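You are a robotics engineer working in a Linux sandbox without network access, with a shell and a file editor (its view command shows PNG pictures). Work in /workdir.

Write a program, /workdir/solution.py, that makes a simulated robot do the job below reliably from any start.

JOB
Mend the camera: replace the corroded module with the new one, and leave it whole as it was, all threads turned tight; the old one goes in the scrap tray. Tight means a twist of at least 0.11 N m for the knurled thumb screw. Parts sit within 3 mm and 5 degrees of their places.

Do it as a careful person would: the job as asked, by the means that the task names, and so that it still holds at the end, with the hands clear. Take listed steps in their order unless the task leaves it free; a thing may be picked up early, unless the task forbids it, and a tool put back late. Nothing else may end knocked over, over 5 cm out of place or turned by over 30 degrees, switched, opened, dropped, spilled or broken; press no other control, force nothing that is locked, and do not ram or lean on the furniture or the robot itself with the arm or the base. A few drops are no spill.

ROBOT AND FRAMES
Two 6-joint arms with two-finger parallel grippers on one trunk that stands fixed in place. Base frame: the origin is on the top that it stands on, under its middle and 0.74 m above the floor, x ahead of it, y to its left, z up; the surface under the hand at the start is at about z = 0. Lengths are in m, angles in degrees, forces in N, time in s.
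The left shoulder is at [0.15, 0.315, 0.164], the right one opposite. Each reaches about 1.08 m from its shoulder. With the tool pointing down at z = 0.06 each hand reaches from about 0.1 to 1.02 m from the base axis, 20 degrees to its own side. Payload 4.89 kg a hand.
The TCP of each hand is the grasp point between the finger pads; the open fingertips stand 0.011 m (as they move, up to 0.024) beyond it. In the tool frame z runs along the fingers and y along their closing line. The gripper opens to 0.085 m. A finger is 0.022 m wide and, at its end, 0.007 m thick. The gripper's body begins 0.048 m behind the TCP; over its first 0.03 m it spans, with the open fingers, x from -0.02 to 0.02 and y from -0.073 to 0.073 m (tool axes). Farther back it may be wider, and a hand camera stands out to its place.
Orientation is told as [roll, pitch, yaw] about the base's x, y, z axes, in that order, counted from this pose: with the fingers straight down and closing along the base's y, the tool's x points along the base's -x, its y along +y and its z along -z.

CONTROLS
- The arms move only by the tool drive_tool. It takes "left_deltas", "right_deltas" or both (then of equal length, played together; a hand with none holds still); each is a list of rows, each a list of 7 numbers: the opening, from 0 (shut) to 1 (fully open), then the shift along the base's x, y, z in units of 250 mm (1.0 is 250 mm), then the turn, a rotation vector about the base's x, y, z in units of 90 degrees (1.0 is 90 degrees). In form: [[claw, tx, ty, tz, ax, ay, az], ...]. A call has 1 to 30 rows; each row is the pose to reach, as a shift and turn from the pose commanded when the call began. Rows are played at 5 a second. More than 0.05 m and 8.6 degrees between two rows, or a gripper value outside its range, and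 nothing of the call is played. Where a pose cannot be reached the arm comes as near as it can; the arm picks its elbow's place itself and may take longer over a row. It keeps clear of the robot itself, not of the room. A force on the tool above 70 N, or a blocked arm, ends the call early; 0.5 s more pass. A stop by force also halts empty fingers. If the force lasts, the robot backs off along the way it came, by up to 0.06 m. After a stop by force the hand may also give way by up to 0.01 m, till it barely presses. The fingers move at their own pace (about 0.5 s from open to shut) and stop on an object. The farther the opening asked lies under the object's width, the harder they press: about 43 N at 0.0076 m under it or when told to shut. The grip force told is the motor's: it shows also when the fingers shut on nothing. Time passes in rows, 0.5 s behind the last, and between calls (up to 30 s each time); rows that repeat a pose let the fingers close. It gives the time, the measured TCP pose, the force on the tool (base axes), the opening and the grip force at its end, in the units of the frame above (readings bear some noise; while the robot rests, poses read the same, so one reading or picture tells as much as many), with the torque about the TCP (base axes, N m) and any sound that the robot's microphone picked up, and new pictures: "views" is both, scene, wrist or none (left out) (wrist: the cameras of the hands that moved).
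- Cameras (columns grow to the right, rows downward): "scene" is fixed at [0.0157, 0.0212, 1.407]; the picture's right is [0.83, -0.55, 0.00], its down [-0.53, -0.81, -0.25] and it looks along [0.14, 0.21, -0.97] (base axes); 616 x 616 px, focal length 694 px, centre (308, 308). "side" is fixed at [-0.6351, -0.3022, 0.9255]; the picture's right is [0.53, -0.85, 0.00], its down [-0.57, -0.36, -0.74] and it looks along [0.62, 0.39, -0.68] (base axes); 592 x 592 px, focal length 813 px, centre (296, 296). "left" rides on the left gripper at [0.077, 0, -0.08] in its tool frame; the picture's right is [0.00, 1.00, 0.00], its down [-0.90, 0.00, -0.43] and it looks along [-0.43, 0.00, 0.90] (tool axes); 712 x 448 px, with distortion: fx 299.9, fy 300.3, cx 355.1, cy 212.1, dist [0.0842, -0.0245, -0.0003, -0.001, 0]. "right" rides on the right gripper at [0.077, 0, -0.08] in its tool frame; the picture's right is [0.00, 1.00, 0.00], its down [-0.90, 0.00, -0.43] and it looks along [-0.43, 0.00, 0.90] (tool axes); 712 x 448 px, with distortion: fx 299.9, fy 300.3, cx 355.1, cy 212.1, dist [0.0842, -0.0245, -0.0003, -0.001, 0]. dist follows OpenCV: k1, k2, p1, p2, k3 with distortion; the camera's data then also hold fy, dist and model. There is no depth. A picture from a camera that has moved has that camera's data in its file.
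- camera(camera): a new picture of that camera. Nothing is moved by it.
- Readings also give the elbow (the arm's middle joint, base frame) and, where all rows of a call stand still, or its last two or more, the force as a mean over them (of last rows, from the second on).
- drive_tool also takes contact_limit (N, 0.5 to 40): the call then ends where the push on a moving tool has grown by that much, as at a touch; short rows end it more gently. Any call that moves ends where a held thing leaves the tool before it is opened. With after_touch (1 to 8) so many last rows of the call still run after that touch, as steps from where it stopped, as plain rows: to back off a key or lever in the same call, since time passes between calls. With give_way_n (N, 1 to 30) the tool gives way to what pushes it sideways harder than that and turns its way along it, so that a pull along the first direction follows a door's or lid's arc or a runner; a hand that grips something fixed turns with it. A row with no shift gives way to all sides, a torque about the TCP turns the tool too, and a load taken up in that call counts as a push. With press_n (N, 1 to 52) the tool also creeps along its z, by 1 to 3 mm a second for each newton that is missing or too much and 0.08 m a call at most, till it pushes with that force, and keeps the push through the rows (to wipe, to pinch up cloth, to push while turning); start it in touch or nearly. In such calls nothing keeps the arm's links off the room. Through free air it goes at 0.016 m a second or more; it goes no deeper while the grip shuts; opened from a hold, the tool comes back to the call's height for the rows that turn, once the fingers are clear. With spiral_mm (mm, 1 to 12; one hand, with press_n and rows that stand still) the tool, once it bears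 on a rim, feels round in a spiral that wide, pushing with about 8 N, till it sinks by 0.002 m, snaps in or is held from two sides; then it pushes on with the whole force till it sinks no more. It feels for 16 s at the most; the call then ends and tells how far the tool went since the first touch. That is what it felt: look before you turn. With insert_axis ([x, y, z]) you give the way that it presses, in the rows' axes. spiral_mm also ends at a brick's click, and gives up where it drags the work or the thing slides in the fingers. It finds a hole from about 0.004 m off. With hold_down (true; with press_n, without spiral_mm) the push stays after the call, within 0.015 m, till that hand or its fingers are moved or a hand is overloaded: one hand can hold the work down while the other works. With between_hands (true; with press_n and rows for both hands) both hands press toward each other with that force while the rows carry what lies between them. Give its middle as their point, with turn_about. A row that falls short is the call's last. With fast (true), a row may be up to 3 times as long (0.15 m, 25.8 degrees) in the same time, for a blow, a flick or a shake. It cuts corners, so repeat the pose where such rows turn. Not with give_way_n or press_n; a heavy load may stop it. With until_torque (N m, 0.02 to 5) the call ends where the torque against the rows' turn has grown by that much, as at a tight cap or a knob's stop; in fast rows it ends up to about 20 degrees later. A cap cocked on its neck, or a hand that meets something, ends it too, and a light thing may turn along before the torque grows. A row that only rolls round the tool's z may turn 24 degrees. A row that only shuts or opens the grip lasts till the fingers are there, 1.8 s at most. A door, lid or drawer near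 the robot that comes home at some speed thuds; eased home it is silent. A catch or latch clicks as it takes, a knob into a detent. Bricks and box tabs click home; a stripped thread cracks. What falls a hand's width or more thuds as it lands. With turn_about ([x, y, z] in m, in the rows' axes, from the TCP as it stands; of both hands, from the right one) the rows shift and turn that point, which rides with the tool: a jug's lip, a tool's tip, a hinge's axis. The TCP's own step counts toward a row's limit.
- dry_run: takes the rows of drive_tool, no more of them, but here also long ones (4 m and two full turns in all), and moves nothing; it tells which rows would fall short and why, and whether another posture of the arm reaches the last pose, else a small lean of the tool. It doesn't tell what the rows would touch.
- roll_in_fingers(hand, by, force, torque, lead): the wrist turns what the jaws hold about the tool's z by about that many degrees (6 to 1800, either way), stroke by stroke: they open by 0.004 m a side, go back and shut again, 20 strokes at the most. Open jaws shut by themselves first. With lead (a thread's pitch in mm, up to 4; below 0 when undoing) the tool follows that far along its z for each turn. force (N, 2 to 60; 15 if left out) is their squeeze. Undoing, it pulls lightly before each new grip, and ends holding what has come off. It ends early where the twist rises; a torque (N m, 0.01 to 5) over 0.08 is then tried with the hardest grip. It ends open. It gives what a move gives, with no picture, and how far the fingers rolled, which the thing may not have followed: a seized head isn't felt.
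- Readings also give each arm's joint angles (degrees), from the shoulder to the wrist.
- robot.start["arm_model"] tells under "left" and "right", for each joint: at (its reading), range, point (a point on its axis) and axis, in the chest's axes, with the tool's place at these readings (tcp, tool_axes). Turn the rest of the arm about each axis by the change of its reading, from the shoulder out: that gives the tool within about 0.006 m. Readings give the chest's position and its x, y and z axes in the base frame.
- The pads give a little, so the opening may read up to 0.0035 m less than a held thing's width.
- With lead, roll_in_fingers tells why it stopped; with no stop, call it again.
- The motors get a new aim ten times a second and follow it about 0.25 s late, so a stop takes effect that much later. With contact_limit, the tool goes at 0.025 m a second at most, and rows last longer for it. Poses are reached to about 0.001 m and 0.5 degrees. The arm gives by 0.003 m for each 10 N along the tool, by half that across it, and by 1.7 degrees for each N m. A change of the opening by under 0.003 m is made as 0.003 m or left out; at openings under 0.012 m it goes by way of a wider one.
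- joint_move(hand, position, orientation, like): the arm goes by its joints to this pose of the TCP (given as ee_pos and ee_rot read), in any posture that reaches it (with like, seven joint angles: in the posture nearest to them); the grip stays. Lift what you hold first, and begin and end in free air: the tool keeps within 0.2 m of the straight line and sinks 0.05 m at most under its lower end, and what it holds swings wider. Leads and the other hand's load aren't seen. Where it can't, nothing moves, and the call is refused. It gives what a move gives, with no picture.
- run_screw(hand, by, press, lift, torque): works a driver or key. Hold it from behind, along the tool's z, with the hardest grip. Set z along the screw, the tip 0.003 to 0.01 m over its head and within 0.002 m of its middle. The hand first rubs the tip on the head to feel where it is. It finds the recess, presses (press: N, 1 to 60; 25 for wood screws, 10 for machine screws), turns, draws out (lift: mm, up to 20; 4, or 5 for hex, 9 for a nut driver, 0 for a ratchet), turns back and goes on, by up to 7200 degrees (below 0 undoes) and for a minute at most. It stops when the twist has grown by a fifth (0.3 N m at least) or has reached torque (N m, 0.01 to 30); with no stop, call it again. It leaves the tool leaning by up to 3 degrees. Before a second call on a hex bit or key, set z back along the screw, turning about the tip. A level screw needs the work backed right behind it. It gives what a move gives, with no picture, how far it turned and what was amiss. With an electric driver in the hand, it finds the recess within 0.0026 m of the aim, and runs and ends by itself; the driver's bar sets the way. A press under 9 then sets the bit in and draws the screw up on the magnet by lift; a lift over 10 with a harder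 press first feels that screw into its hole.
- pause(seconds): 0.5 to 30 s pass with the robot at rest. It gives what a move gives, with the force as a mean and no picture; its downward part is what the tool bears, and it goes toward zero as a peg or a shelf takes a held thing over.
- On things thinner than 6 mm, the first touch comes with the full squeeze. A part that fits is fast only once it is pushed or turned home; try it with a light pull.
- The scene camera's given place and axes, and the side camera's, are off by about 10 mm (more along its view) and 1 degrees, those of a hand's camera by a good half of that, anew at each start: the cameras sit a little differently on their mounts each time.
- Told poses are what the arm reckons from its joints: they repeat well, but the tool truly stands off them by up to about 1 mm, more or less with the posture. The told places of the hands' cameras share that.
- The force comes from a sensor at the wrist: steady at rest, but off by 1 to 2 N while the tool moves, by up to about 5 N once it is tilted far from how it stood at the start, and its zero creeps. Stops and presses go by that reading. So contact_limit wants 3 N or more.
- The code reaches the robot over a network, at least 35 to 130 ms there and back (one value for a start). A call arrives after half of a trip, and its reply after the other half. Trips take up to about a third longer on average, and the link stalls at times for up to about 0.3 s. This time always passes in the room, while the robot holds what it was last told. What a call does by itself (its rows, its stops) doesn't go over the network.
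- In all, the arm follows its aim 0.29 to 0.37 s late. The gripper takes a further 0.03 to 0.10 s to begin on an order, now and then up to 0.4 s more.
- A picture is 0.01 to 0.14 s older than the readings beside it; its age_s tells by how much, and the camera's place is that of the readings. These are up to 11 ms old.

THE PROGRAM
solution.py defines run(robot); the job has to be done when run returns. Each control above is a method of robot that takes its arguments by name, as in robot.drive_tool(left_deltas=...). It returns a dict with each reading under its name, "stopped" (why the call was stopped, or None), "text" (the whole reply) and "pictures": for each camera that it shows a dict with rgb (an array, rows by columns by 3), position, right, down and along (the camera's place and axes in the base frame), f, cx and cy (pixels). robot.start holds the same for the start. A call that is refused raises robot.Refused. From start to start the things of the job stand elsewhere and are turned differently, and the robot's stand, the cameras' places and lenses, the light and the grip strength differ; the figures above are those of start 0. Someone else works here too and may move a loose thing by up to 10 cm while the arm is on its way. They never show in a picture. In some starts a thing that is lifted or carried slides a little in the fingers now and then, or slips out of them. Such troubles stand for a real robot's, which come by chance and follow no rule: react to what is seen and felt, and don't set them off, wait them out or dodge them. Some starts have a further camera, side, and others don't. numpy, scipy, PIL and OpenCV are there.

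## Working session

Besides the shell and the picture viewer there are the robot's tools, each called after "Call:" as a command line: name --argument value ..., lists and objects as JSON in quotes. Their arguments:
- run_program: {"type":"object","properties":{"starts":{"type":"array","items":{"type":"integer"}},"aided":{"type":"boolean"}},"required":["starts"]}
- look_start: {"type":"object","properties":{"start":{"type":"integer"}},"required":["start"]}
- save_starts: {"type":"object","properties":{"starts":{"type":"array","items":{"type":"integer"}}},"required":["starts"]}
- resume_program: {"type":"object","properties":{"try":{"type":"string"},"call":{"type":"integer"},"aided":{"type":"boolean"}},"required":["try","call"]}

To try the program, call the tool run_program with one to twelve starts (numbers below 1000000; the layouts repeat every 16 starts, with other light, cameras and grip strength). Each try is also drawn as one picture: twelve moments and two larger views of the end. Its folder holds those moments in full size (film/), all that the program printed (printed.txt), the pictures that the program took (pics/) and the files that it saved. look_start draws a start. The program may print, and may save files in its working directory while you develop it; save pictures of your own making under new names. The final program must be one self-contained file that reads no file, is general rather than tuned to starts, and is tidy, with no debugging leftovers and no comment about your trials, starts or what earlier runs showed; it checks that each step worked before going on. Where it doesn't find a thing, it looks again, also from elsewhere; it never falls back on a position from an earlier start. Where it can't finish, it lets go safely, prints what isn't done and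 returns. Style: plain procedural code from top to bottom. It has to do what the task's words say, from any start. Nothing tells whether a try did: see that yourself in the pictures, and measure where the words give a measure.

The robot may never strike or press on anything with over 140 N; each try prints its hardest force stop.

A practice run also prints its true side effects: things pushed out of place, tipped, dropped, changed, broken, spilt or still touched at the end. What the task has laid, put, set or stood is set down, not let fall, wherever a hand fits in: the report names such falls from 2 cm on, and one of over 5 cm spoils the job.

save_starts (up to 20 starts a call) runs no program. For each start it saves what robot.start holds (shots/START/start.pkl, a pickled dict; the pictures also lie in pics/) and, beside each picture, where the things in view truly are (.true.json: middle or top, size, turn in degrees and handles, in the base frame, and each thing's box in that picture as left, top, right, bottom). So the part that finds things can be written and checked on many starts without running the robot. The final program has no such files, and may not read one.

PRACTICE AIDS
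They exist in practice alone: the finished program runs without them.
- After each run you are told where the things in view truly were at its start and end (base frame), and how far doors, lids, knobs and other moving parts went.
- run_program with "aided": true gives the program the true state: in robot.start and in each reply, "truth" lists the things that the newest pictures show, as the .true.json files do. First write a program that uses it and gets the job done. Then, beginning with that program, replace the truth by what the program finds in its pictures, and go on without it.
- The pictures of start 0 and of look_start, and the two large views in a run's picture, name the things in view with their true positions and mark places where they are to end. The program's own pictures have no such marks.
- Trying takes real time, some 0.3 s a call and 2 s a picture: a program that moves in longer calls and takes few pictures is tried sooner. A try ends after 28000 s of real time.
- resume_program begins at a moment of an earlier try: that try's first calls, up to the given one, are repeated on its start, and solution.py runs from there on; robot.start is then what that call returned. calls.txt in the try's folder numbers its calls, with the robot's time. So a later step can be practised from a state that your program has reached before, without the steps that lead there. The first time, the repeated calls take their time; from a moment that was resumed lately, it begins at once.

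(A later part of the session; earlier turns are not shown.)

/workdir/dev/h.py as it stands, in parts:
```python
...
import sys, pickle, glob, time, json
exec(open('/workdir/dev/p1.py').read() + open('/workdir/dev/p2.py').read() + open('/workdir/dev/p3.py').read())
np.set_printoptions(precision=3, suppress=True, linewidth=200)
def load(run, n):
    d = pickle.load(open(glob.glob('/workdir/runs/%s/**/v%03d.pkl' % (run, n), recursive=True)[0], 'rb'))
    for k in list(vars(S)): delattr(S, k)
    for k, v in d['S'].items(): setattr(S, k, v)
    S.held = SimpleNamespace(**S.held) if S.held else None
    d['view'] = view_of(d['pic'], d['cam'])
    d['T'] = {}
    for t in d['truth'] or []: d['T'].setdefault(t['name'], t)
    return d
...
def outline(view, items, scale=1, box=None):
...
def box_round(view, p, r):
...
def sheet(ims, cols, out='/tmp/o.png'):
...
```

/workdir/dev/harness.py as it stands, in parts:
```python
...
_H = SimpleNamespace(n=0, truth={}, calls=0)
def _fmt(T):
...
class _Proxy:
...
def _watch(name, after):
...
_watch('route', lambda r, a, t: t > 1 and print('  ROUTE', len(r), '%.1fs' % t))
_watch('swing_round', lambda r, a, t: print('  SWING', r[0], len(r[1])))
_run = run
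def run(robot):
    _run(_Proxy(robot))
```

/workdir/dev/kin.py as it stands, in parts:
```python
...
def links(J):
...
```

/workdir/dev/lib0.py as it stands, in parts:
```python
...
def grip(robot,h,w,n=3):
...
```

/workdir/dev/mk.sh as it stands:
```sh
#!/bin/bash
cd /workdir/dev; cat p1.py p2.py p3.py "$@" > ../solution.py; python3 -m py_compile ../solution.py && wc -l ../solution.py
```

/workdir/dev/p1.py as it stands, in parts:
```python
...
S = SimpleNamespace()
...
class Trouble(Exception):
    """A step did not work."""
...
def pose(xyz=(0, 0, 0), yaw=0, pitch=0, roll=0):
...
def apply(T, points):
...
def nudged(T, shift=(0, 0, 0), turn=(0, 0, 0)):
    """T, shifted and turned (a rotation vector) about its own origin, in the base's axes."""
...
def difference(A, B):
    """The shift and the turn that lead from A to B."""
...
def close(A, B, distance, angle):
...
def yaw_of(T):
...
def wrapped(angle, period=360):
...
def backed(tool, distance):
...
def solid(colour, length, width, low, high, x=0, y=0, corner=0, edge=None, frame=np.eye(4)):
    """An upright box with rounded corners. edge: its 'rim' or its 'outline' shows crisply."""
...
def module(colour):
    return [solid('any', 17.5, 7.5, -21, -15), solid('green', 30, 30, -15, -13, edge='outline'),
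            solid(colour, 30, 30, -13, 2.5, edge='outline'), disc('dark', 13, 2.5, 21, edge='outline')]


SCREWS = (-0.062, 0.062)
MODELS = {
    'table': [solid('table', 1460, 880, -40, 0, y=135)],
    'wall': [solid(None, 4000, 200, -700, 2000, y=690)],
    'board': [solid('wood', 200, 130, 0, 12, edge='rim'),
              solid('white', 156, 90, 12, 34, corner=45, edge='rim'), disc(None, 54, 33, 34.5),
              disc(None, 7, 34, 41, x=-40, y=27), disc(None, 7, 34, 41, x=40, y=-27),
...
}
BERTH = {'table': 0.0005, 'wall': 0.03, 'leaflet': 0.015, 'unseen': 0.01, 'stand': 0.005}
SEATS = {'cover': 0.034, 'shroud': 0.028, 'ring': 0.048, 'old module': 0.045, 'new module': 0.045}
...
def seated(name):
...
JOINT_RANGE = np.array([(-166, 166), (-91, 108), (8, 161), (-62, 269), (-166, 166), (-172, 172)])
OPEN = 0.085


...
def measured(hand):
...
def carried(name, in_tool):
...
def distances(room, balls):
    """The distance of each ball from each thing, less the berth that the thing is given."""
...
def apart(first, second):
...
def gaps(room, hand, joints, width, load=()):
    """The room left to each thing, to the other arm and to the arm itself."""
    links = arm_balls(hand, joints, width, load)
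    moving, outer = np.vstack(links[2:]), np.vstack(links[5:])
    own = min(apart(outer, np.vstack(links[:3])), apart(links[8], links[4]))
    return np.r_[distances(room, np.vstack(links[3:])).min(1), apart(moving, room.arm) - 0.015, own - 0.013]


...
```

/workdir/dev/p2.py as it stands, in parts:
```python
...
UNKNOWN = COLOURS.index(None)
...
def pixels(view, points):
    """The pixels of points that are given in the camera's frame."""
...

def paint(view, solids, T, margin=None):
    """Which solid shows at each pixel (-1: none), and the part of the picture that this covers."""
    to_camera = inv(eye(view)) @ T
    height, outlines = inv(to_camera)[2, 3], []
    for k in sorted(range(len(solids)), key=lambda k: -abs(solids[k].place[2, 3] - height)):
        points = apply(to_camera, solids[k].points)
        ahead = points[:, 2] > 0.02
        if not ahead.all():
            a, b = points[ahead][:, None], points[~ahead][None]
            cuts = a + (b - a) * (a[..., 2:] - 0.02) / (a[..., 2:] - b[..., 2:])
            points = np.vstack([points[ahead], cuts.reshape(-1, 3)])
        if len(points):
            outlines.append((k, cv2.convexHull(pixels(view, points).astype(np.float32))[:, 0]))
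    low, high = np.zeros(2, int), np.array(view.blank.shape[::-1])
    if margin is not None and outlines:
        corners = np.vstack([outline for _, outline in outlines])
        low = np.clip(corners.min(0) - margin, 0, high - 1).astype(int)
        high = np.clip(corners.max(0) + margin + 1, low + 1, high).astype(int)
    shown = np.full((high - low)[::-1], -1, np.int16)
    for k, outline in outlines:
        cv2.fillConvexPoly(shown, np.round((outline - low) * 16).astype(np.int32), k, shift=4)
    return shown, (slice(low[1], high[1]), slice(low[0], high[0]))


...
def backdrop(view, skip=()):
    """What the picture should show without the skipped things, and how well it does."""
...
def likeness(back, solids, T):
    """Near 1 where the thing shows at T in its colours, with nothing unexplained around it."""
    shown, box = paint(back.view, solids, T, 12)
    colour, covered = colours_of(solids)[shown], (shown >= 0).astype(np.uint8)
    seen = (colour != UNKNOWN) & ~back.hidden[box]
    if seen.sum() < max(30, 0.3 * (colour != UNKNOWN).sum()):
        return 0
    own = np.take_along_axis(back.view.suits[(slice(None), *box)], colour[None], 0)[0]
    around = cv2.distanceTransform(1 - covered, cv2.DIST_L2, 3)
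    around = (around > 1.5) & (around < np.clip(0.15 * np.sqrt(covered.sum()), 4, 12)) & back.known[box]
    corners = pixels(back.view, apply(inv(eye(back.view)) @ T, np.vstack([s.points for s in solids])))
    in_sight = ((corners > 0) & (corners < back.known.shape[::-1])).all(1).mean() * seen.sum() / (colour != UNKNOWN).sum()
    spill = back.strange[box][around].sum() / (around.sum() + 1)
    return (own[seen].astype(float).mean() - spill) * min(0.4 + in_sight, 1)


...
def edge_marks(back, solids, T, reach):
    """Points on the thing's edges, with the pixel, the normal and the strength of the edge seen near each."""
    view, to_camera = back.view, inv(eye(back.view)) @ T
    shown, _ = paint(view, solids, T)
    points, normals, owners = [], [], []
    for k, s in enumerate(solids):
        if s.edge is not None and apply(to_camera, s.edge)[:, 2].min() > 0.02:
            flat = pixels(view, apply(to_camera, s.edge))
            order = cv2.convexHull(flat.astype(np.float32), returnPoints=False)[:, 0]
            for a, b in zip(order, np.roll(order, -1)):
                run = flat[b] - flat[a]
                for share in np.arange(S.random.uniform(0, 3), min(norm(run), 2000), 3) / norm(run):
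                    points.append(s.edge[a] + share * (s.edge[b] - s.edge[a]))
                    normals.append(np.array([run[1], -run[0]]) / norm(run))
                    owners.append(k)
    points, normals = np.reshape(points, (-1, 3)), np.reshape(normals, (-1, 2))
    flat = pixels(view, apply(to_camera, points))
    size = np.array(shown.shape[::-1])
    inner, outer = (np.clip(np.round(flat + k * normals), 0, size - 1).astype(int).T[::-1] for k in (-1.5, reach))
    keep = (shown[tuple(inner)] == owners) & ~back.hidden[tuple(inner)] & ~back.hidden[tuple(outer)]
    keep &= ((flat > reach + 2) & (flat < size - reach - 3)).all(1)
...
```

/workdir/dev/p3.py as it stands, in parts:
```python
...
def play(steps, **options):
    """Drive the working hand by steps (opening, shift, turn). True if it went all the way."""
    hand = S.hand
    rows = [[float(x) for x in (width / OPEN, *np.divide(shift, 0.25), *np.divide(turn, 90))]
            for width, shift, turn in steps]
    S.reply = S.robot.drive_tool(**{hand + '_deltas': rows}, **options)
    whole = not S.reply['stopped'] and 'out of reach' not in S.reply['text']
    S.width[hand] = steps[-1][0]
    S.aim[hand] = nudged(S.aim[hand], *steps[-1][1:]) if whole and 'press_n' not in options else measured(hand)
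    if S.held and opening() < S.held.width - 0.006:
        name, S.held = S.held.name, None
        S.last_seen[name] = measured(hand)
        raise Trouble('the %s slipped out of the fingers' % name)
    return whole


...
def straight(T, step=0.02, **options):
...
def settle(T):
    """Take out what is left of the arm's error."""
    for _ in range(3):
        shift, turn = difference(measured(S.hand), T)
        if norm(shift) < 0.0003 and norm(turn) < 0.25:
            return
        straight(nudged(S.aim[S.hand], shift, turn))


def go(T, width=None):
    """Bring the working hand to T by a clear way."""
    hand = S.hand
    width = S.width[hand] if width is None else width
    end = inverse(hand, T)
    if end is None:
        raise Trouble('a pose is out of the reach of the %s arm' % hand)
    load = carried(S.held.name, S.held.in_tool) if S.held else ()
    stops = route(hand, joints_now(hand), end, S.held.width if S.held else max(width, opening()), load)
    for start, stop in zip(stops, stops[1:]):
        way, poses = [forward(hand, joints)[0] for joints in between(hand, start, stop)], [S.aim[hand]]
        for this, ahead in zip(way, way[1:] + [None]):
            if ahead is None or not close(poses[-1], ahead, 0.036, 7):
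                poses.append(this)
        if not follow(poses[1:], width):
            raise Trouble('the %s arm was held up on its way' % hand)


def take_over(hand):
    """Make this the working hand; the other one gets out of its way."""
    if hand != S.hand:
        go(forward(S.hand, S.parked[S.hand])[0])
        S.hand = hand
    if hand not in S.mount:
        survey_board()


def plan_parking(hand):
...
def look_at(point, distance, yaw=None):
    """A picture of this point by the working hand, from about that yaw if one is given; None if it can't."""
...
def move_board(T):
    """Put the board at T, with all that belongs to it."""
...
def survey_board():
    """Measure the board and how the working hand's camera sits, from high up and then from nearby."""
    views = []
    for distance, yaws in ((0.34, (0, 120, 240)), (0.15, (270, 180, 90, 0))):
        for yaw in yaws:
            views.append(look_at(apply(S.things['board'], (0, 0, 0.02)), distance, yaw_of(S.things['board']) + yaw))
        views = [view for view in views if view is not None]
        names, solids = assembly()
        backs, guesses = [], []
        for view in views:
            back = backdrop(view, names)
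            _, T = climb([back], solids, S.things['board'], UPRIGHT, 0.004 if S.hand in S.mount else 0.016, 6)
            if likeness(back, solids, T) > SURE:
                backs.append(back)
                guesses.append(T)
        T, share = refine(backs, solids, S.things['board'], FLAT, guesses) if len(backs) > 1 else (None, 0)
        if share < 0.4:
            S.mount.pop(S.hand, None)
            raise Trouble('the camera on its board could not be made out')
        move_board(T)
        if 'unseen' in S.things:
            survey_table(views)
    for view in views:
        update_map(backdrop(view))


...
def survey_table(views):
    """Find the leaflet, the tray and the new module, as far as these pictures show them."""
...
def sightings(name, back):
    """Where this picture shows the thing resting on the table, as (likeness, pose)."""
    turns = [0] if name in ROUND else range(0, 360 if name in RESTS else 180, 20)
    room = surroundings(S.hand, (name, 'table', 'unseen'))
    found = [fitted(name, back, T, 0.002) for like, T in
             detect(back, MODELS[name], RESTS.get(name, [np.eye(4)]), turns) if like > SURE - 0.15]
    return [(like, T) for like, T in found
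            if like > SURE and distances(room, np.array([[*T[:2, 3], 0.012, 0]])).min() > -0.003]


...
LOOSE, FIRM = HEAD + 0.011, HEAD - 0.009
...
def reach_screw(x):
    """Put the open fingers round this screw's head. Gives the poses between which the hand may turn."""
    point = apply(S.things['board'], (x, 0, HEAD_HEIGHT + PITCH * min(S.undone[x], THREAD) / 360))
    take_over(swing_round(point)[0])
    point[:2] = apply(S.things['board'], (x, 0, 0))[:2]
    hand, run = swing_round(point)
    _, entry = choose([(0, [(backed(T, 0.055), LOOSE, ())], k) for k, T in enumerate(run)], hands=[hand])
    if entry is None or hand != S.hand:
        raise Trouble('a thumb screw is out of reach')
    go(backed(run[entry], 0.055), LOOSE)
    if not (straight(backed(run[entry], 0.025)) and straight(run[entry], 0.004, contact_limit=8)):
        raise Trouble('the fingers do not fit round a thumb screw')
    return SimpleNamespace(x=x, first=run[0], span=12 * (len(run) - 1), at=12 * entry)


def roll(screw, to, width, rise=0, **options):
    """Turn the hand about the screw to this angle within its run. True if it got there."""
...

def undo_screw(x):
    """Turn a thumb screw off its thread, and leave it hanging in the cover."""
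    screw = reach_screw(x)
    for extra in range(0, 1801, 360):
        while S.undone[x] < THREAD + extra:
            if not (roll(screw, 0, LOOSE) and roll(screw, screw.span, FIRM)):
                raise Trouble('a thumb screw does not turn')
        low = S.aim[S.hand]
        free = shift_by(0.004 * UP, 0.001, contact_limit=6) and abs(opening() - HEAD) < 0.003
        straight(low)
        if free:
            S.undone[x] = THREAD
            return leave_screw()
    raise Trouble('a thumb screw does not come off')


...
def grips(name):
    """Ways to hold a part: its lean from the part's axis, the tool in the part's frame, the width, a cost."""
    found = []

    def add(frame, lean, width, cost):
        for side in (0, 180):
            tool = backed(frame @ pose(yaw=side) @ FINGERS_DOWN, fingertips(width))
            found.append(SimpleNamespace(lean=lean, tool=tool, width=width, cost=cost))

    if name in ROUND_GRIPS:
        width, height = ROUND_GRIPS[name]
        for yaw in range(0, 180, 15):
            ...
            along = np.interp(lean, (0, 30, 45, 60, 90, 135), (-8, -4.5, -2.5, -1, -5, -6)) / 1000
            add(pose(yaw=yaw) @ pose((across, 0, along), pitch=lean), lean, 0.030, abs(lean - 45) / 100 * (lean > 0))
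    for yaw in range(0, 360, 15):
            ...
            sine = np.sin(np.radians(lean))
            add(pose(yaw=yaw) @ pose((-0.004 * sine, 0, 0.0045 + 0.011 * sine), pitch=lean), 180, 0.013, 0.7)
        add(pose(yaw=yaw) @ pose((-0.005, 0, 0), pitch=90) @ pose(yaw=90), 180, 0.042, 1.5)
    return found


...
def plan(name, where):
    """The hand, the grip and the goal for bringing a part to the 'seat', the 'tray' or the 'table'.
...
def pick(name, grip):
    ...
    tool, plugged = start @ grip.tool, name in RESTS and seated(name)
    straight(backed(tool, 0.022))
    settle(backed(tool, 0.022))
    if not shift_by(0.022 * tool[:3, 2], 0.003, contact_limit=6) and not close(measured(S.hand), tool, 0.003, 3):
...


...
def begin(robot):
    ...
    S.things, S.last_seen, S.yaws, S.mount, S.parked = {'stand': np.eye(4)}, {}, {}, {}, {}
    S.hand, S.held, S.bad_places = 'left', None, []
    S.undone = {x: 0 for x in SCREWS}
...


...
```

```bash
cd /workdir && python3 - <<'EOF'
import re
def sub(f,a,b,n=1):
    s=open(f).read(); assert s.count(a)>=1,(f,a); open(f,'w').write(s.replace(a,b) if n==0 else s.replace(a,b,n))
sub('dev/p1.py','''    moving, outer = np.vstack(links[2:]), np.vstack(links[5:])
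    own = min(apart(outer, np.vstack(links[:3])), apart(links[8], links[4]))
    return np.r_[distances(room, np.vstack(links[3:])).min(1), apart(moving, room.arm) - 0.015, own - 0.013]''',
'''    moving, outer = np.vstack(links[2:]), np.vstack(links[5:])
    own = min(apart(outer, links[k]) - berth for k, berth in enumerate(OWN_BERTHS))
    return np.r_[distances(room, moving).min(1), apart(moving, room.arm) - 0.035 - S.caution, own - S.caution,
                 apart(links[8], links[4]) - 0.013]''')
sub('dev/p1.py',"OPEN = 0.085\n","OWN_BERTHS = (0.028, 0.022, 0.033)\nOPEN = 0.085\n")
sub('dev/p1.py',"'stand': 0.005}","'stand': 0.008}")
sub('dev/p1.py',"solid(colour, 30, 30, -13, 2.5, edge='outline')","solid(colour, 30, 30, -13, 2.5, edge='outline')")
sub('dev/p2.py','''        if len(points):
            outlines.append((k, cv2.convexHull(pixels(view, points).astype(np.float32))[:, 0]))
''','''        if len(points) and solids[k].colour == 'metal' and ahead.all():
            outlines.append((len(solids), hull(view, points)))
            outlines.append((k, hull(view, apply(to_camera, top_face(solids[k], T)))))
        elif len(points):
            outlines.append((k, hull(view, points)))
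''')
sub('dev/p2.py','''def paint(view''','''def hull(view, points):
    return cv2.convexHull(pixels(view, points).astype(np.float32))[:, 0]


def top_face(box, T):
    """The corners of the face that points up. The other faces of a metal box mirror the table."""
    return box.points[np.argsort(apply(T, box.points)[:, 2])[4:]]


def paint(view''')
sub('dev/p2.py','''        if s.edge is not None and apply(to_camera, s.edge)[:, 2].min() > 0.02:
            flat = pixels(view, apply(to_camera, s.edge))''','''        edge = top_face(s, T) if s.colour == 'metal' else s.edge
        if edge is not None and apply(to_camera, edge)[:, 2].min() > 0.02:
            flat = pixels(view, apply(to_camera, edge))''')
sub('dev/p2.py',"points.append(s.edge[a] + share * (s.edge[b] - s.edge[a]))","points.append(edge[a] + share * (edge[b] - edge[a]))")
sub('dev/p2.py',"    seen = (colour != UNKNOWN) & ~back.hidden[box]\n","    seen = (colour != UNKNOWN) & back.known[box]\n")
sub('dev/p3.py',"np.array([[*T[:2, 3], 0.012, 0]])).min() > -0.003]","np.array([[*T[:2, 3], 0.006, 0]])).min() > -0.003]")
sub('dev/p3.py',"S.hand, S.held, S.bad_places = 'left', None, []","S.hand, S.held, S.bad_places, S.caution, S.boards = 'left', None, [], 0, {}")
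sub('dev/p3.py',"    S.width[hand] = steps[-1][0]\n","    S.caution += 0.004 * ('would meet' in S.reply['text'])\n    S.width[hand] = steps[-1][0]\n")
sub('dev/p3.py','''        shift, turn = difference(measured(S.hand), T)
        if norm(shift) < 0.0003 and norm(turn) < 0.25:
            return
        straight(nudged(S.aim[S.hand], shift, turn))
''','''        if not close(measured(S.hand), T, 0.0003, 0.25):
            S.aim[S.hand] = measured(S.hand)
            straight(T)
''')
sub('dev/p3.py',"    load = carried(S.held.name, S.held.in_tool) if S.held else ()\n","    S.aim[hand] = measured(hand)\n    load = carried(S.held.name, S.held.in_tool) if S.held else ()\n")
sub('dev/p3.py','''    if hand not in S.mount:
        survey_board()
''','''    if hand not in S.mount:
        survey_board()
    move_board(S.boards[hand])
''')
sub('dev/p3.py','''        for yaw in yaws:
            views.append(look_at(apply(S.things['board'], (0, 0, 0.02)), distance, yaw_of(S.things['board']) + yaw))
''','''        for k, yaw in enumerate(yaws):
            point = apply(S.things['board'], (SCREWS[k % 2], 0, 0.02))
            views.append(look_at(point, distance, yaw_of(S.things['board']) + yaw))
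''')
sub('dev/p3.py','''            survey_table(views)
    for view''','''            survey_table(views)
    S.boards[S.hand] = S.things['board']
    for view''')
sub('dev/p3.py','''    if not (straight(backed(run[entry], 0.025)) and straight(run[entry], 0.004, contact_limit=8)):''','''    settle(backed(run[entry], 0.025))
    if not straight(run[entry], 0.004, contact_limit=8):''')
sub('dev/p3.py','''    straight(backed(tool, 0.022))
    settle(''','''    settle(''')
EOF
sed -i "s/S.held = SimpleNamespace(\*\*S.held) if S.held else None/S.held = SimpleNamespace(**S.held) if S.held else None; S.caution = getattr(S, 'caution', 0)/" dev/h.py
cat > /tmp/a.py <<'EOF'
exec(open('/workdir/dev/h.py').read())
ims=[]
for run in ('013_start5','013_start1'):
    d=load(run,8); mount=S.mount; things=S.things; things.pop('new module',None)
    for n in range(1,11):
        d=load(run,n); S.mount=mount; S.things=things; v=d['view']; t=d['T'].get('new module')
        t0=time.time(); F=sightings('new module',backdrop(v))
        print(run,n,d['cam'],round(time.time()-t0,1),[(round(l,2),((T[:3,3]-t['centre'])*1000).round(1) if t else T[:3,3],round(wrapped(np.degrees(np.arctan2(T[1,2],T[0,2]))-t['yaw']),1) if t else 0) for l,T in F], '' if t else 'not in view')
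        if t and F and len(ims)<12: ims.append(outline(v,[(MODELS['new module'],F[0][1],(255,255,0))],4,box_round(v,t['centre'],45)))
sheet(ims,4)
EOF
python3 /tmp/a.py
```

```text
013_start5 1 right 0.1 [(np.float64(0.83), array([-2.5,  1.9,  0. ]), np.float64(-0.5))] 
013_start5 2 right 0.1 [] 
013_start5 3 right 0.3 [(np.float64(0.73), array([-2.1,  1.1,  0. ]), np.float64(0.3))] 
013_start5 4 right 0.4 [(np.float64(0.73), array([-2.8, -0.6,  0. ]), np.float64(-0.9))] 
013_start5 5 right 0.2 [] 
013_start5 6 right 0.1 [] 
013_start5 7 right 0.1 [] 
013_start5 8 right 0.2 [(np.float64(0.78), array([ 0.9, -1.5,  0. ]), np.float64(-1.8))] 
013_start5 9 scene 0.3 [(np.float64(0.7), array([ 2.9, -3.3,  0. ]), np.float64(-179.0))] 
013_start5 10 right 0.3 [] 
013_start1 1 right 0.2 [(np.float64(0.75), array([-4.3, -1.3, -0. ]), np.float64(-0.9))] 
013_start1 2 right 0.1 [] 
013_start1 3 right 0.1 [] 
013_start1 4 right 0.3 [(np.float64(0.76), array([-2.7, -2.3, -0. ]), np.float64(1.5))] 
013_start1 5 right 0.2 [] 
013_start1 6 right 0.2 [(np.float64(0.87), array([-2.9, -1.3,  0. ]), np.float64(-1.0))] 
013_start1 7 right 0.1 [(np.float64(0.75), array([-3., -1., -0.]), np.float64(0.1))] 
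013_start1 8 right 0.3 [(np.float64(0.72), array([-4.3, -1.4, -0. ]), np.float64(1.8))] 
013_start1 9 right 0.1 [] 
013_start1 10 right 0.3 [(np.float64(0.94), array([-2.1,  3.8, -0. ]), np.float64(-0.5))] 
```

View /tmp/o.png

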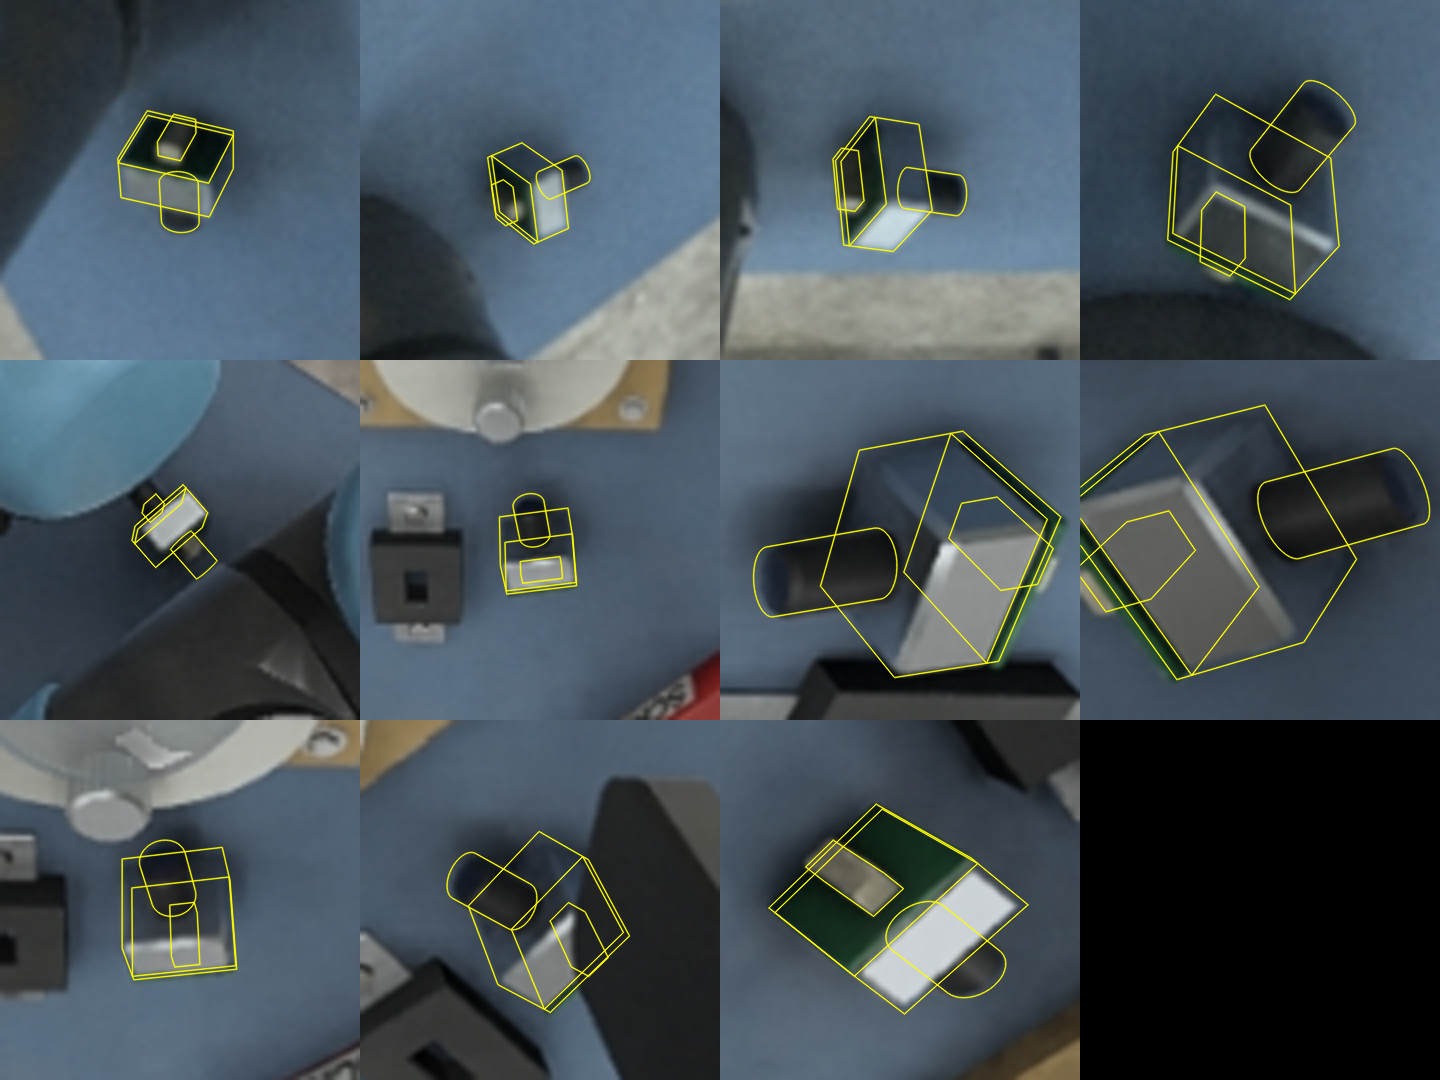

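```bash
cd /workdir && dev/mk.sh harness.py
```

```text
1429 ../solution.py
```

Call:
run_program --starts '[1,5]' --aided true

```text
start 1: the program crashed; ended at 243 s after 88 calls; force stops 0; side effects: none; picture: runs/015_start1/film.png
truly, at the start (base frame, m): infrared lamp ring middle [0.225, -0.27, 0.053], turned -45.0 degrees; lens shroud middle [0.225, -0.27, 0.046], turned -45.0 degrees; dome cover middle [0.225, -0.27, 0.062], turned -45.0 degrees; new module middle [0.35, -0.369, 0.015], turned 146.0 degrees; knurled thumb screw middle [0.181, -0.226, 0.043], turned -45.0 degrees; knurled thumb screw middle [0.269, -0.314, 0.043], turned -45.0 degrees; corroded module middle [0.225, -0.27, 0.045], turned -45.0 degrees; scrap top [0.53, -0.409, 0.004], turned -83.0 degrees; leaflet middle [0.457, -0.058, 0.133], turned -44.0 degrees
truly, at the end (base frame, m): infrared lamp ring middle [0.225, -0.27, 0.053], turned -45.0 degrees; lens shroud middle [0.225, -0.27, 0.046], turned -45.0 degrees; dome cover middle [0.225, -0.27, 0.062], turned -45.0 degrees; new module middle [0.35, -0.369, 0.015], turned 146.0 degrees; knurled thumb screw middle [0.181, -0.226, 0.047], turned 98.0 degrees; knurled thumb screw middle [0.268, -0.314, 0.047], turned 91.0 degrees; corroded module middle [0.225, -0.27, 0.045], turned -45.0 degrees; scrap top [0.53, -0.409, 0.004], turned -83.0 degrees; scrap tray middle [0.53, -0.409, 0.013], turned -83.0 degrees; leaflet middle [0.457, -0.058, 0.133], turned -44.0 degrees
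 0.0276 
   c82 229 r attempt>undo_screw>roll 15 [0.2678, -0.3131, 0.0738] [0.0, -0.1, 132.0] F [0.2, 3.4, 0.5] Tz -0.02 w 0.0164 
   c83 232 r attempt>undo_screw>roll 15 [0.2673, -0.3143, 0.0741] [0.0, -0.1, -155.9] F [-0.3, 0.4, -0.2] Tz 0.02 w 0.0273 
   c84 237 r attempt>undo_screw>roll 15 [0.2675, -0.3135, 0.0746] [-0.2, -0.1, 132.1] F [1.4, 3.0, -0.1] Tz 0.0 w 0.0169 
   c85 238 r undo_screw>shift_by>straight 6 [0.2672, -0.3142, 0.0781] [-0.1, 0.0, 132.0] F [-0.3, 0.6, -0.4] Tz 0.03 w 0.0169 
   c86 240 r attempt>undo_screw>straight 2 [0.2674, -0.3138, 0.0752] [-0.2, -0.1, 132.0] F [1.5, 2.9, 0.7] Tz 0.0 w 0.0169 
   c87 241 r undo_screw>leave_screw>set_fingers 3 [0.2672, -0.3146, 0.0742] [0.2, 0.1, 132.0] F [0.1, 0.4, 0.6] Tz -0.01 w 0.0276 
   c88 243 r leave_screw>shift_by>straight 4 [0.2672, -0.3143, 0.1294] [0.2, 0.1, 132.0] F [-0.4, 0.7, -0.5] Tz -0.01 w 0.0276 
Done: undo a thumb screw
Traceback (most recent call last):
  File "solution.py", line 1429, in run
    _run(_Proxy(robot))
    ~~~~^^^^^^^^^^^^^^^
  File "solution.py", line 1378, in run
    attempt(*steps[0][1:])
    ~~~~~~~^^^^^^^^^^^^^^^
  File "solution.py", line 1354, in attempt
    return action(*arguments)
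  File "solution.py", line 1307, in bring
    hand, grip, goal, target = plan(name, where)
                               ~~~~^^^^^^^^^^^^^
  File "solution.py", line 1419, in wrap
    t = _tm.process_time(); r = f(*a, **k); after(r, a, _tm.process_time() - t); return r
                                ~^^^^^^^^^
  File "solution.py", line 1196, in plan
    goals = tray_goals(start) if where == 'tray' else free_places(name, start, (0, 45, -45, 90, -90))
                                                      ~~~~~~~~~~~^^^^^^^^^^^^^^^^^^^^^^^^^^^^^^^^^^^^
  File "solution.py", line 1155, in free_places
    if key in S.things and key != name and not seated(key)]
                                               ~~~~~~^^^^^
  File "solution.py", line 138, in seated
    return name in S.things and close(S.things[name], seat(name), 0.003, 181)
                                                      ~~~~^^^^^^
  File "solution.py", line 134, in seat
    return S.things['board'] @ pose((0, 0, SEATS[name]))
                                           ~~~~~^^^^^^
KeyError: 'tray'

start 5: the program crashed; ended at 247 s after 91 calls; force stops 0; side effects: none; picture: runs/015_start5/film.png
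truly, at the start (base frame, m): infrared lamp ring middle [0.26, -0.305, 0.053], turned -45.0 degrees; lens shroud middle [0.26, -0.305, 0.046], turned -45.0 degrees; dome cover middle [0.26, -0.305, 0.062], turned -45.0 degrees; new module middle [0.151, -0.5, 0.015], turned -62.0 degrees; knurled thumb screw middle [0.216, -0.262, 0.043], turned -45.0 degrees; knurled thumb screw middle [0.304, -0.349, 0.043], turned -45.0 degrees; corroded module middle [0.26, -0.305, 0.045], turned -45.0 degrees; scrap top [0.506, -0.405, 0.004], turned -111.0 degrees; leaflet middle [0.468, -0.042, 0.133], turned -44.0 degrees; scrap tray middle [0.506, -0.405, 0.013], turned -111.0 degrees
truly, at the end (base frame, m): infrared lamp ring middle [0.26, -0.305, 0.053], turned -45.0 degrees; lens shroud middle [0.26, -0.305, 0.046], turned -45.0 degrees; dome cover middle [0.26, -0.305, 0.062], turned -45.0 degrees; new module middle [0.151, -0.5, 0.015], turned -62.0 degrees; knurled thumb screw middle [0.217, -0.262, 0.047], turned 89.0 degrees; knurled thumb screw middle [0.304, -0.35, 0.047], turned 99.0 degrees; corroded module middle [0.26, -0.305, 0.045], turned -45.0 degrees; scrap top [0.506, -0.405, 0.004], turned -111.0 degrees; scrap tray middle [0.506, -0.405, 0.013], turned -111.0 degrees; leaflet middle [0.468, -0.042, 0.133], turned -44.0 degrees
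w 0.0272 
   c85 233 r attempt>undo_screw>roll 15 [0.3038, -0.3491, 0.0742] [0.1, -0.2, 132.3] F [-0.5, -0.2, 0.3] Tz -0.03 w 0.0168 
   c86 237 r attempt>undo_screw>roll 15 [0.3037, -0.3493, 0.074] [0.1, 0.0, -156.2] F [0.6, 0.0, -0.1] Tz -0.01 w 0.0272 
   c87 241 r attempt>undo_screw>roll 15 [0.3042, -0.3494, 0.0744] [0.3, -0.1, 132.2] F [0.2, 0.4, 0.4] Tz -0.02 w 0.0164 
   c88 243 r undo_screw>shift_by>straight 6 [0.3044, -0.3492, 0.0784] [0.3, -0.1, 132.1] F [0.6, 0.0, -0.2] Tz 0.0 w 0.0164 
   c89 244 r attempt>undo_screw>straight 2 [0.3045, -0.3493, 0.0744] [0.3, -0.1, 132.1] F [0.3, 0.0, -0.1] Tz 0.0 w 0.0164 
   c90 246 r undo_screw>leave_screw>set_fingers 3 [0.3044, -0.3493, 0.0744] [0.3, -0.1, 132.1] F [0.7, 0.3, 0.5] Tz -0.01 w 0.0272 
   c91 247 r leave_screw>shift_by>straight 4 [0.3039, -0.3493, 0.1296] [0.3, -0.1, 132.1] F [0.8, 0.2, -0.1] Tz -0.02 w 0.0272 
Done: undo a thumb screw
Traceback (most recent call last):
  File "solution.py", line 1429, in run
    _run(_Proxy(robot))
    ~~~~^^^^^^^^^^^^^^^
  File "solution.py", line 1378, in run
    attempt(*steps[0][1:])
    ~~~~~~~^^^^^^^^^^^^^^^
  File "solution.py", line 1354, in attempt
    return action(*arguments)
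  File "solution.py", line 1307, in bring
    hand, grip, goal, target = plan(name, where)
                               ~~~~^^^^^^^^^^^^^
  File "solution.py", line 1419, in wrap
    t = _tm.process_time(); r = f(*a, **k); after(r, a, _tm.process_time() - t); return r
                                ~^^^^^^^^^
  File "solution.py", line 1196, in plan
    goals = tray_goals(start) if where == 'tray' else free_places(name, start, (0, 45, -45, 90, -90))
                                                      ~~~~~~~~~~~^^^^^^^^^^^^^^^^^^^^^^^^^^^^^^^^^^^^
  File "solution.py", line 1155, in free_places
    if key in S.things and key != name and not seated(key)]
                                               ~~~~~~^^^^^
  File "solution.py", line 138, in seated
    return name in S.things and close(S.things[name], seat(name), 0.003, 181)
                                                      ~~~~^^^^^^
  File "solution.py", line 134, in seat
    return S.things['board'] @ pose((0, 0, SEATS[name]))
                                           ~~~~~^^^^^^
KeyError: 'tray'
```

```bash
cd /workdir && grep -h -E "CAL|FIT|TABLE|     (leaf|tray|new)|SWING|Mishap" runs/015_start1/printed.txt runs/015_start5/printed.txt | cut -c1-220; grep -h "roll 1[0-9]" runs/015_start1/printed.txt | head -8 | cut -c1-200; ls runs/015_start1 | head -30; cat dev/k3.py | head -30
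```

```text
  CAL 3 share 0.88 [ 222.5 -270.4    0. ] z([0. 0. 1.]) y-45.1 [array([5.57, 7.11, 9.78]), array([ 0.26,  0.04, -0.7 ])] err [-2.5 -0.4 -0.5] truth [0.225, -0.27, 0.062] yaw -45.0 tilt 0 0.1s
  FIT tray like 0.89 [ 530.  -410.7    0. ] z([0. 0. 1.]) y97.2 moved [0.2 0.  0. ] [0. 0. 0.] err [-0.  -1.7 -0. ] truth None yaw -83.0 tilt None
  FIT tray like 0.92 [ 529.8 -409.2    0. ] z([0. 0. 1.]) y96.7 moved [0. 0. 0.] [ 0.   0.  -0.2] err [-0.2 -0.2 -0. ] truth None yaw -83.0 tilt None
  FIT new module like 0.20 [ 350.3 -380.4   21. ] z([0. 0. 1.]) y17.7 moved [-5.4 -6.6  0. ] [0.  0.  0.6] err [  0.3 -11.4   6. ] truth [0.35, -0.369, 0.015] yaw 146.0 tilt 90
  FIT new module like 0.40 [ 352.2 -370.    21. ] z([0. 0. 1.]) y-64.0 moved [-0.2  1.6  0. ] [ 0.  0. 10.] err [ 2.2 -1.   6. ] truth [0.35, -0.369, 0.015] yaw 146.0 tilt 90
  FIT new module like 0.76 [ 347.3 -368.8   15. ] z([-0.842  0.54   0.   ]) y147.3 moved [-0.1 -0.4  0. ] [-0.  -0.  -1.7] err [-2.7  0.2  0. ] truth [0.35, -0.369, 0.015] yaw 146.0 tilt 90
  TABLE 0.7s 
     leaflet [459.3 -57.3   0. ] z([0. 0. 1.]) y-43.5 err [ 2.3  0.7 -0. ] truth [0.457, -0.058, 0.133] yaw -44.0 tilt 0 
     tray [ 529.8 -409.2    0. ] z([0. 0. 1.]) y96.7 err [-0.2 -0.2 -0. ] truth None yaw -83.0 tilt None 
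     new module [ 347.3 -368.8   15. ] z([-0.842  0.54   0.   ]) y147.3 err [-2.7  0.2  0. ] truth [0.35, -0.369, 0.015] yaw 146.0 tilt 90
  CAL 7 share 0.80 [ 223.1 -270.4    0. ] z([0. 0. 1.]) y-45.0 [array([ 2.07,  7.65, 10.33]), array([ 0.34,  0.49, -0.7 ])] err [-1.9 -0.4 -0.5] truth [0.225, -0.27, 0.062] yaw -45.0 tilt 0 0.2s
  FIT new module like 0.88 [ 348.3 -369.1   15. ] z([-0.834  0.552  0.   ]) y146.5 moved [ 1.1 -0.2  0. ] [ 0.   0.  -0.9] err [-1.7 -0.1  0. ] truth [0.35, -0.369, 0.015] yaw 146.0 tilt 90
  FIT tray like 0.96 [ 529.  -408.8    0. ] z([0. 0. 1.]) y97.3 moved [-0.7  0.4  0. ] [0.  0.  0.7] err [-1.   0.2 -0. ] truth None yaw -83.0 tilt None
  SWING right 13
  SWING right 13
  SWING right 25
  SWING right 25
  CAL 3 share 0.86 [ 260.5 -305.8    0. ] z([0. 0. 1.]) y-45.1 [array([-4.64, -1.02,  5.64]), array([0.08, 0.02, 0.3 ])] err [ 0.5 -0.8 -0.5] truth [0.26, -0.305, 0.062] yaw -45.0 tilt 0 0.1s
  FIT tray like 0.88 [ 508.3 -405.6    0. ] z([0. 0. 1.]) y69.0 moved [0. 0. 0.] [0. 0. 0.] err [ 2.3 -0.6 -0. ] truth None yaw -111.0 tilt None
  FIT tray like 0.94 [ 508.3 -406.     0. ] z([0. 0. 1.]) y69.3 moved [-0.2  0.   0. ] [0. 0. 0.] err [ 2.3 -1.  -0. ] truth None yaw -111.0 tilt None
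  FIT new module like 0.82 [ 151.2 -501.2   15. ] z([ 0.469 -0.883  0.   ]) y-62.0 moved [-1.2 -0.6  0. ] [-0.  -0.  -2.4] err [ 0.2 -1.2  0. ] truth [0.151, -0.5, 0.015] yaw -62.0 tilt 90
  FIT new module like 0.77 [ 151.  -501.6   15. ] z([ 0.481 -0.877  0.   ]) y28.8 moved [-1.  -1.3  0. ] [-0.  -0.  -0.2] err [ 0.  -1.6  0. ] truth [0.151, -0.5, 0.015] yaw -62.0 tilt 90
  TABLE 0.6s 
     leaflet [471.6 -40.8   0. ] z([0. 0. 1.]) y-43.6 err [3.6 1.2 0. ] truth [0.468, -0.042, 0.133] yaw -44.0 tilt 0 
     tray [ 508.3 -406.     0. ] z([0. 0. 1.]) y69.3 err [ 2.3 -1.  -0. ] truth None yaw -111.0 tilt None 
     new module [ 151.2 -501.2   15. ] z([ 0.469 -0.883  0.   ]) y-62.0 err [ 0.2 -1.2  0. ] truth [0.151, -0.5, 0.015] yaw -62.0 tilt 90
  CAL 7 share 0.81 [ 260.8 -305.7    0. ] z([0. 0. 1.]) y-45.1 [array([-4.48, -2.14,  5.22]), array([-0.08, -0.01,  0.29])] err [ 0.8 -0.7 -0.5] truth [0.26, -0.305, 0.062] yaw -45.0 tilt 0 0.2s
  FIT new module like 0.86 [ 152.3 -501.6   15. ] z([ 0.433 -0.901  0.   ]) y-64.3 moved [ 1.1 -0.4  0. ] [ 0.  -0.  -2.3] err [ 1.3 -1.6  0. ] truth [0.151, -0.5, 0.015] yaw -62.0 tilt 90
  FIT tray like 0.94 [ 508.3 -405.6    0. ] z([0. 0. 1.]) y68.6 moved [0.  0.4 0. ] [ 0.   0.  -0.7] err [ 2.3 -0.6 -0. ] truth None yaw -111.0 tilt None
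  SWING right 13
  SWING right 13
  SWING right 25
  SWING right 25
   c69 174 r attempt>undo_screw>roll 15 [0.2669, -0.3143, 0.0695] [0.2, 0.2, -156.1] F [-0.3, 0.6, 0.3] Tz -0.01 w 0.0273 
   c70 178 r attempt>undo_screw>roll 15 [0.2675, -0.3129, 0.0703] [-0.1, -0.1, 132.0] F [1.0, 2.8, -0.2] Tz -0.03 w 0.0169 
   c71 182 r attempt>undo_screw>roll 15 [0.2669, -0.3141, 0.0706] [0.2, 0.2, -156.2] F [-0.3, 0.2, 0.1] Tz 0.0 w 0.0273 
   c72 186 r attempt>undo_screw>roll 15 [0.2676, -0.313, 0.0712] [-0.3, -0.3, 131.9] F [1.4, 5.3, 0.3] Tz -0.01 w 0.0169 
   c73 190 r attempt>undo_screw>roll 15 [0.267, -0.3148, 0.0708] [0.3, 0.1, -156.0] F [0.0, 0.3, -0.2] Tz 0.0 w 0.0276 
   c74 194 r attempt>undo_screw>roll 15 [0.2674, -0.313, 0.0716] [-0.1, -0.3, 131.8] F [0.6, 5.6, -0.1] Tz 0.0 w 0.0164 
   c75 198 r attempt>undo_screw>roll 15 [0.2669, -0.3144, 0.0713] [0.0, -0.2, -156.0] F [0.0, 0.7, 0.0] Tz 0.0 w 0.0273 
   c76 202 r attempt>undo_screw>roll 15 [0.2674, -0.3128, 0.0719] [-0.1, -0.1, 132.2] F [1.8, 4.3, -0.1] Tz -0.03 w 0.0169 
calls.txt
film
film.png
pics
printed.txt
solution.py
v001.pkl
v002.pkl
v003.pkl
v004.pkl
v005.pkl
v006.pkl
v007.pkl
v008.pkl
v009.pkl
from kin import *
import pickle,json
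from lib0 import fk
def layout(s):
    d=pickle.load(open(f'../shots/{s}/start.pkl','rb')); T={}
    for c in d['pictures']:
        for t in json.load(open(f'../shots/{s}/pics/000_{c}.true.json'))['things']: T[t['name']]=t
    if 'leaflet' not in T: T['leaflet']=dict(centre=[-0.31,-0.02,0],yaw=105)
    return d,T
def leaf_d(P,c,yaw):
    L=(P-[c[0],c[1],0])@rz(yaw)
    f=(L[:,1]+0.0965)*-0.892+L[:,2]*0.451; b=(L[:,1]-0.0965)*0.976+L[:,2]*0.219
    d=np.maximum(np.maximum(f,b),L[:,2]-0.265); e=np.abs(L[:,0])-0.21
    return np.where((d>0)&(e>0),np.hypot(d,e),np.maximum(d,e))
RANGE=np.array([[-170,170],[-95,112],[-9,9],[2,164],[-66,273],[-170,170],[-175,175]])
def clear(h,p,R,w,T,oth,flip=1):
    b=body(h,p,R,w,flip)
    if b is None or (b[0]<RANGE[:,0]+2).any() or (b[0]>RANGE[:,1]-2).any(): return -1,'reach'
    L=b[1]; B=np.vstack(L[2:]); P=B[:,:3]; o='left' if h=='right' else 'right'
    F=np.vstack(L[5:]); F2=np.vstack(L[7:]);
    pair=lambda A,C:(np.linalg.norm(A[:,None,:3]-C[None,:,:3],axis=2)-A[:,3:]-C[:,3]).min()
    ds=dict(base=(cyl_d(P,(0,0),0.05,0.045)-B[:,3]).min()-.003,plate=(box_d(P,[-0.035,0,0.088],[0.095,0.028,0.014])-B[:,3]).min(),post=(seg_d(P,[-0.006,0,0.1],[-0.16,0,0.8])-0.016-B[:,3]).min()-.006,
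      foot=min((cyl_d(F[:,:3],BASE[k],0.076,0.1)-F[:,3]).min() for k in BASE)-.008,other=pair(B,oth)-0.012,leaf=(leaf_d(P,T['leaflet']['centre'],T['leaflet']['yaw'])-B[:,3]).min()-0.01,
      self=min(pair(F,np.vstack(L[:3])),pair(L[8],L[4]))-0.012)
    k=min(ds,key=ds.get); return ds[k],k
def spans(v,ys):
    out=[];a=None
    for y,ok in zip(list(ys)+[999],list(v)+[False]):
        if ok and a is None: a=y
        if not ok and a is not None: out.append((int(a),int(last))); a=None
```

```bash
cd /workdir && python3 - <<'EOF'
def sub(f,a,b,n=1):
    s=open(f).read(); assert s.count(a)>=1,(f,a); open(f,'w').write(s.replace(a,b) if n==0 else s.replace(a,b,n))
sub('dev/p1.py',"    return name in S.things and close(","    return name in SEATS and name in S.things and close(")
sub('dev/harness.py','''_run = run
def run(robot):
    _run(_Proxy(robot))
''','''_run, _attempt, _job, _begin = run, attempt, job, begin
_H.step = 0
def attempt(action, *a):
    r = _attempt(action, *a); _H.step += 1
    st = {k: v for k, v in vars(S).items() if k not in ('robot', 'first_views', 'reply')}
    _pk.dump((st, _H.step, _H.calls, _H.n), open('s%02d.pkl' % _H.step, 'wb')); print('  STEP', _H.step, 'call', _H.calls)
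    return r
def job():
    return _job()[_H.step:]
def begin(robot):
    if '_RESUME' not in globals(): return _begin(robot)
    import base64, zlib
    st, _H.step, _H.calls, _H.n = _pk.loads(zlib.decompress(base64.b64decode(_RESUME)))
    robot.start.setdefault('pictures', {})
    vars(S).update(_DEFAULTS); vars(S).update(st); S.robot, S.reply = robot, robot.start
_DEFAULTS = {}
def run(robot):
    _run(_Proxy(robot))
''')
# feel the screws
sub('dev/p3.py','''def undo_screw(x):
    """Turn a thumb screw off its thread, and leave it hanging in the cover."""
    screw = reach_screw(x)
''','''def feel_screw(screw):
    """Pinch the head from two sides, which tells more exactly than pictures where the board is."""
    for at in (screw.at, 0 if screw.at > screw.span / 2 else screw.span):
        at = screw.at + np.clip(at - screw.at, -90, 90)
        if not (roll(screw, at, LOOSE) and roll(screw, at, FIRM)):
            raise Trouble('the hand is held up at a thumb screw')
        tool = measured(S.hand)
        screw.first = nudged(screw.first, tool[:3, 1] * (tool[:3, 1] @ (tool - screw.first)[:3, 3]) * (1, 1, 0))
    S.felt[S.hand, screw.x] = screw.first[:3, 3] * (1, 1, 0)
    first, second = (S.felt.get((S.hand, x)) for x in SCREWS)
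    board = S.things['board']
    if first is not None and second is not None:
        board = pose(yaw=np.degrees(np.arctan2(*(second - first)[1::-1])))
    S.boards[S.hand] = nudged(board, S.felt[S.hand, screw.x] - apply(board, (screw.x, 0, 0)))
    move_board(S.boards[S.hand])


def undo_screw(x):
    """Turn a thumb screw off its thread, and leave it hanging in the cover."""
    screw = reach_screw(x)
    if not S.undone[x]:
        feel_screw(screw)
''')
sub('dev/p3.py',"S.caution, S.boards = 'left', None, [], 0, {}","S.caution, S.boards, S.felt = 'left', None, [], 0, {}, {}")
sub('dev/harness.py',"_watch('swing_round'","_watch('feel_screw', lambda r, a, t: print('  FELT', _fmt(S.things['board'])))\n_watch('swing_round'")
EOF
cat > dev/res.py <<'EOF'
"""res.py RUN STEP: build solution.py that goes on after that step; prints the call to resume at"""
import sys, zlib, base64, pickle, os
raw = open('/workdir/runs/%s/s%02d.pkl' % (sys.argv[1], int(sys.argv[2])), 'rb').read()
open('/workdir/dev/_resume.py', 'w').write('_RESUME = %r\n' % base64.b64encode(zlib.compress(raw)).decode())
os.system('/workdir/dev/mk.sh harness.py _resume.py ' + ' '.join(sys.argv[3:])); print('resume at call', pickle.loads(raw)[2])
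EOF
cat > /tmp/a.py <<'EOF'
exec(open('/workdir/dev/h.py').read())
for run in ('015_start1','015_start5'):
    d=load(run,9); S.things['tray']
    for name,where in (('cover','table'),('shroud','table'),('ring','table'),('old module','tray'),('new module','seat'),('new module','seat'),('ring','seat'),('shroud','seat'),('cover','seat')):
        if where=='seat' and seated(name): continue
        t=time.time(); hand,grip,goal,target=plan(name,where)
        print(name,hand,grip.lean,grip.width,target,((inv(S.things['board'])@goal)[:3,3]*1000).round(),round(time.time()-t,1))
        S.things[name]=goal
EOF
python3 /tmp/a.py; dev/mk.sh harness.py
```

```text
cover right 0 0.058 table [-120.  115.    0.] 0.3
shroud right 0 0.05 table [  7. 158.   0.] 0.3
ring right 0 0.038 table [-219.   45.    0.] 0.3
old module right 45 0.03 tray [315. 119.  25.] 0.3
new module right 180 0.013 table [149. 130.  15.] 1.4
new module right 55 0.03 seat [-0. -0. 45.] 0.1
ring right 0 0.038 seat [-0. -0. 48.] 0.2
shroud right 0 0.05 seat [-0. -0. 28.] 0.2
cover right 0 0.058 seat [-0. -0. 34.] 0.1
cover right 0 0.058 table [-32. 152.   0.] 0.3
shroud right 0 0.05 table [ 96. 138.   0.] 0.3
ring right 0 0.038 table [-145.  124.    0.] 0.2
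old module right 45 0.03 tray [246. 104.  25.] 0.3
new module right 35 0.03 seat [ 0. -0. 45.] 0.1
ring right 0 0.038 seat [ 0. -0. 48.] 0.2
shroud right 0 0.05 seat [ 0. -0. 28.] 0.2
cover right 0 0.058 seat [ 0. -0. 34.] 0.1
1464 ../solution.py
```

```bash
cd /workdir && sed -i 's|abs(lean - 45) / 100 \* (lean > 0))|(0.3 + abs(lean - 45) / 100) * (lean > 0))|; s|180, 0.013, 0.7)|180, 0.013, 1)|; s|180, 0.042, 1.5)|180, 0.042, 1.8)|' dev/p3.py && dev/mk.sh harness.py
```

```text
1464 ../solution.py
```

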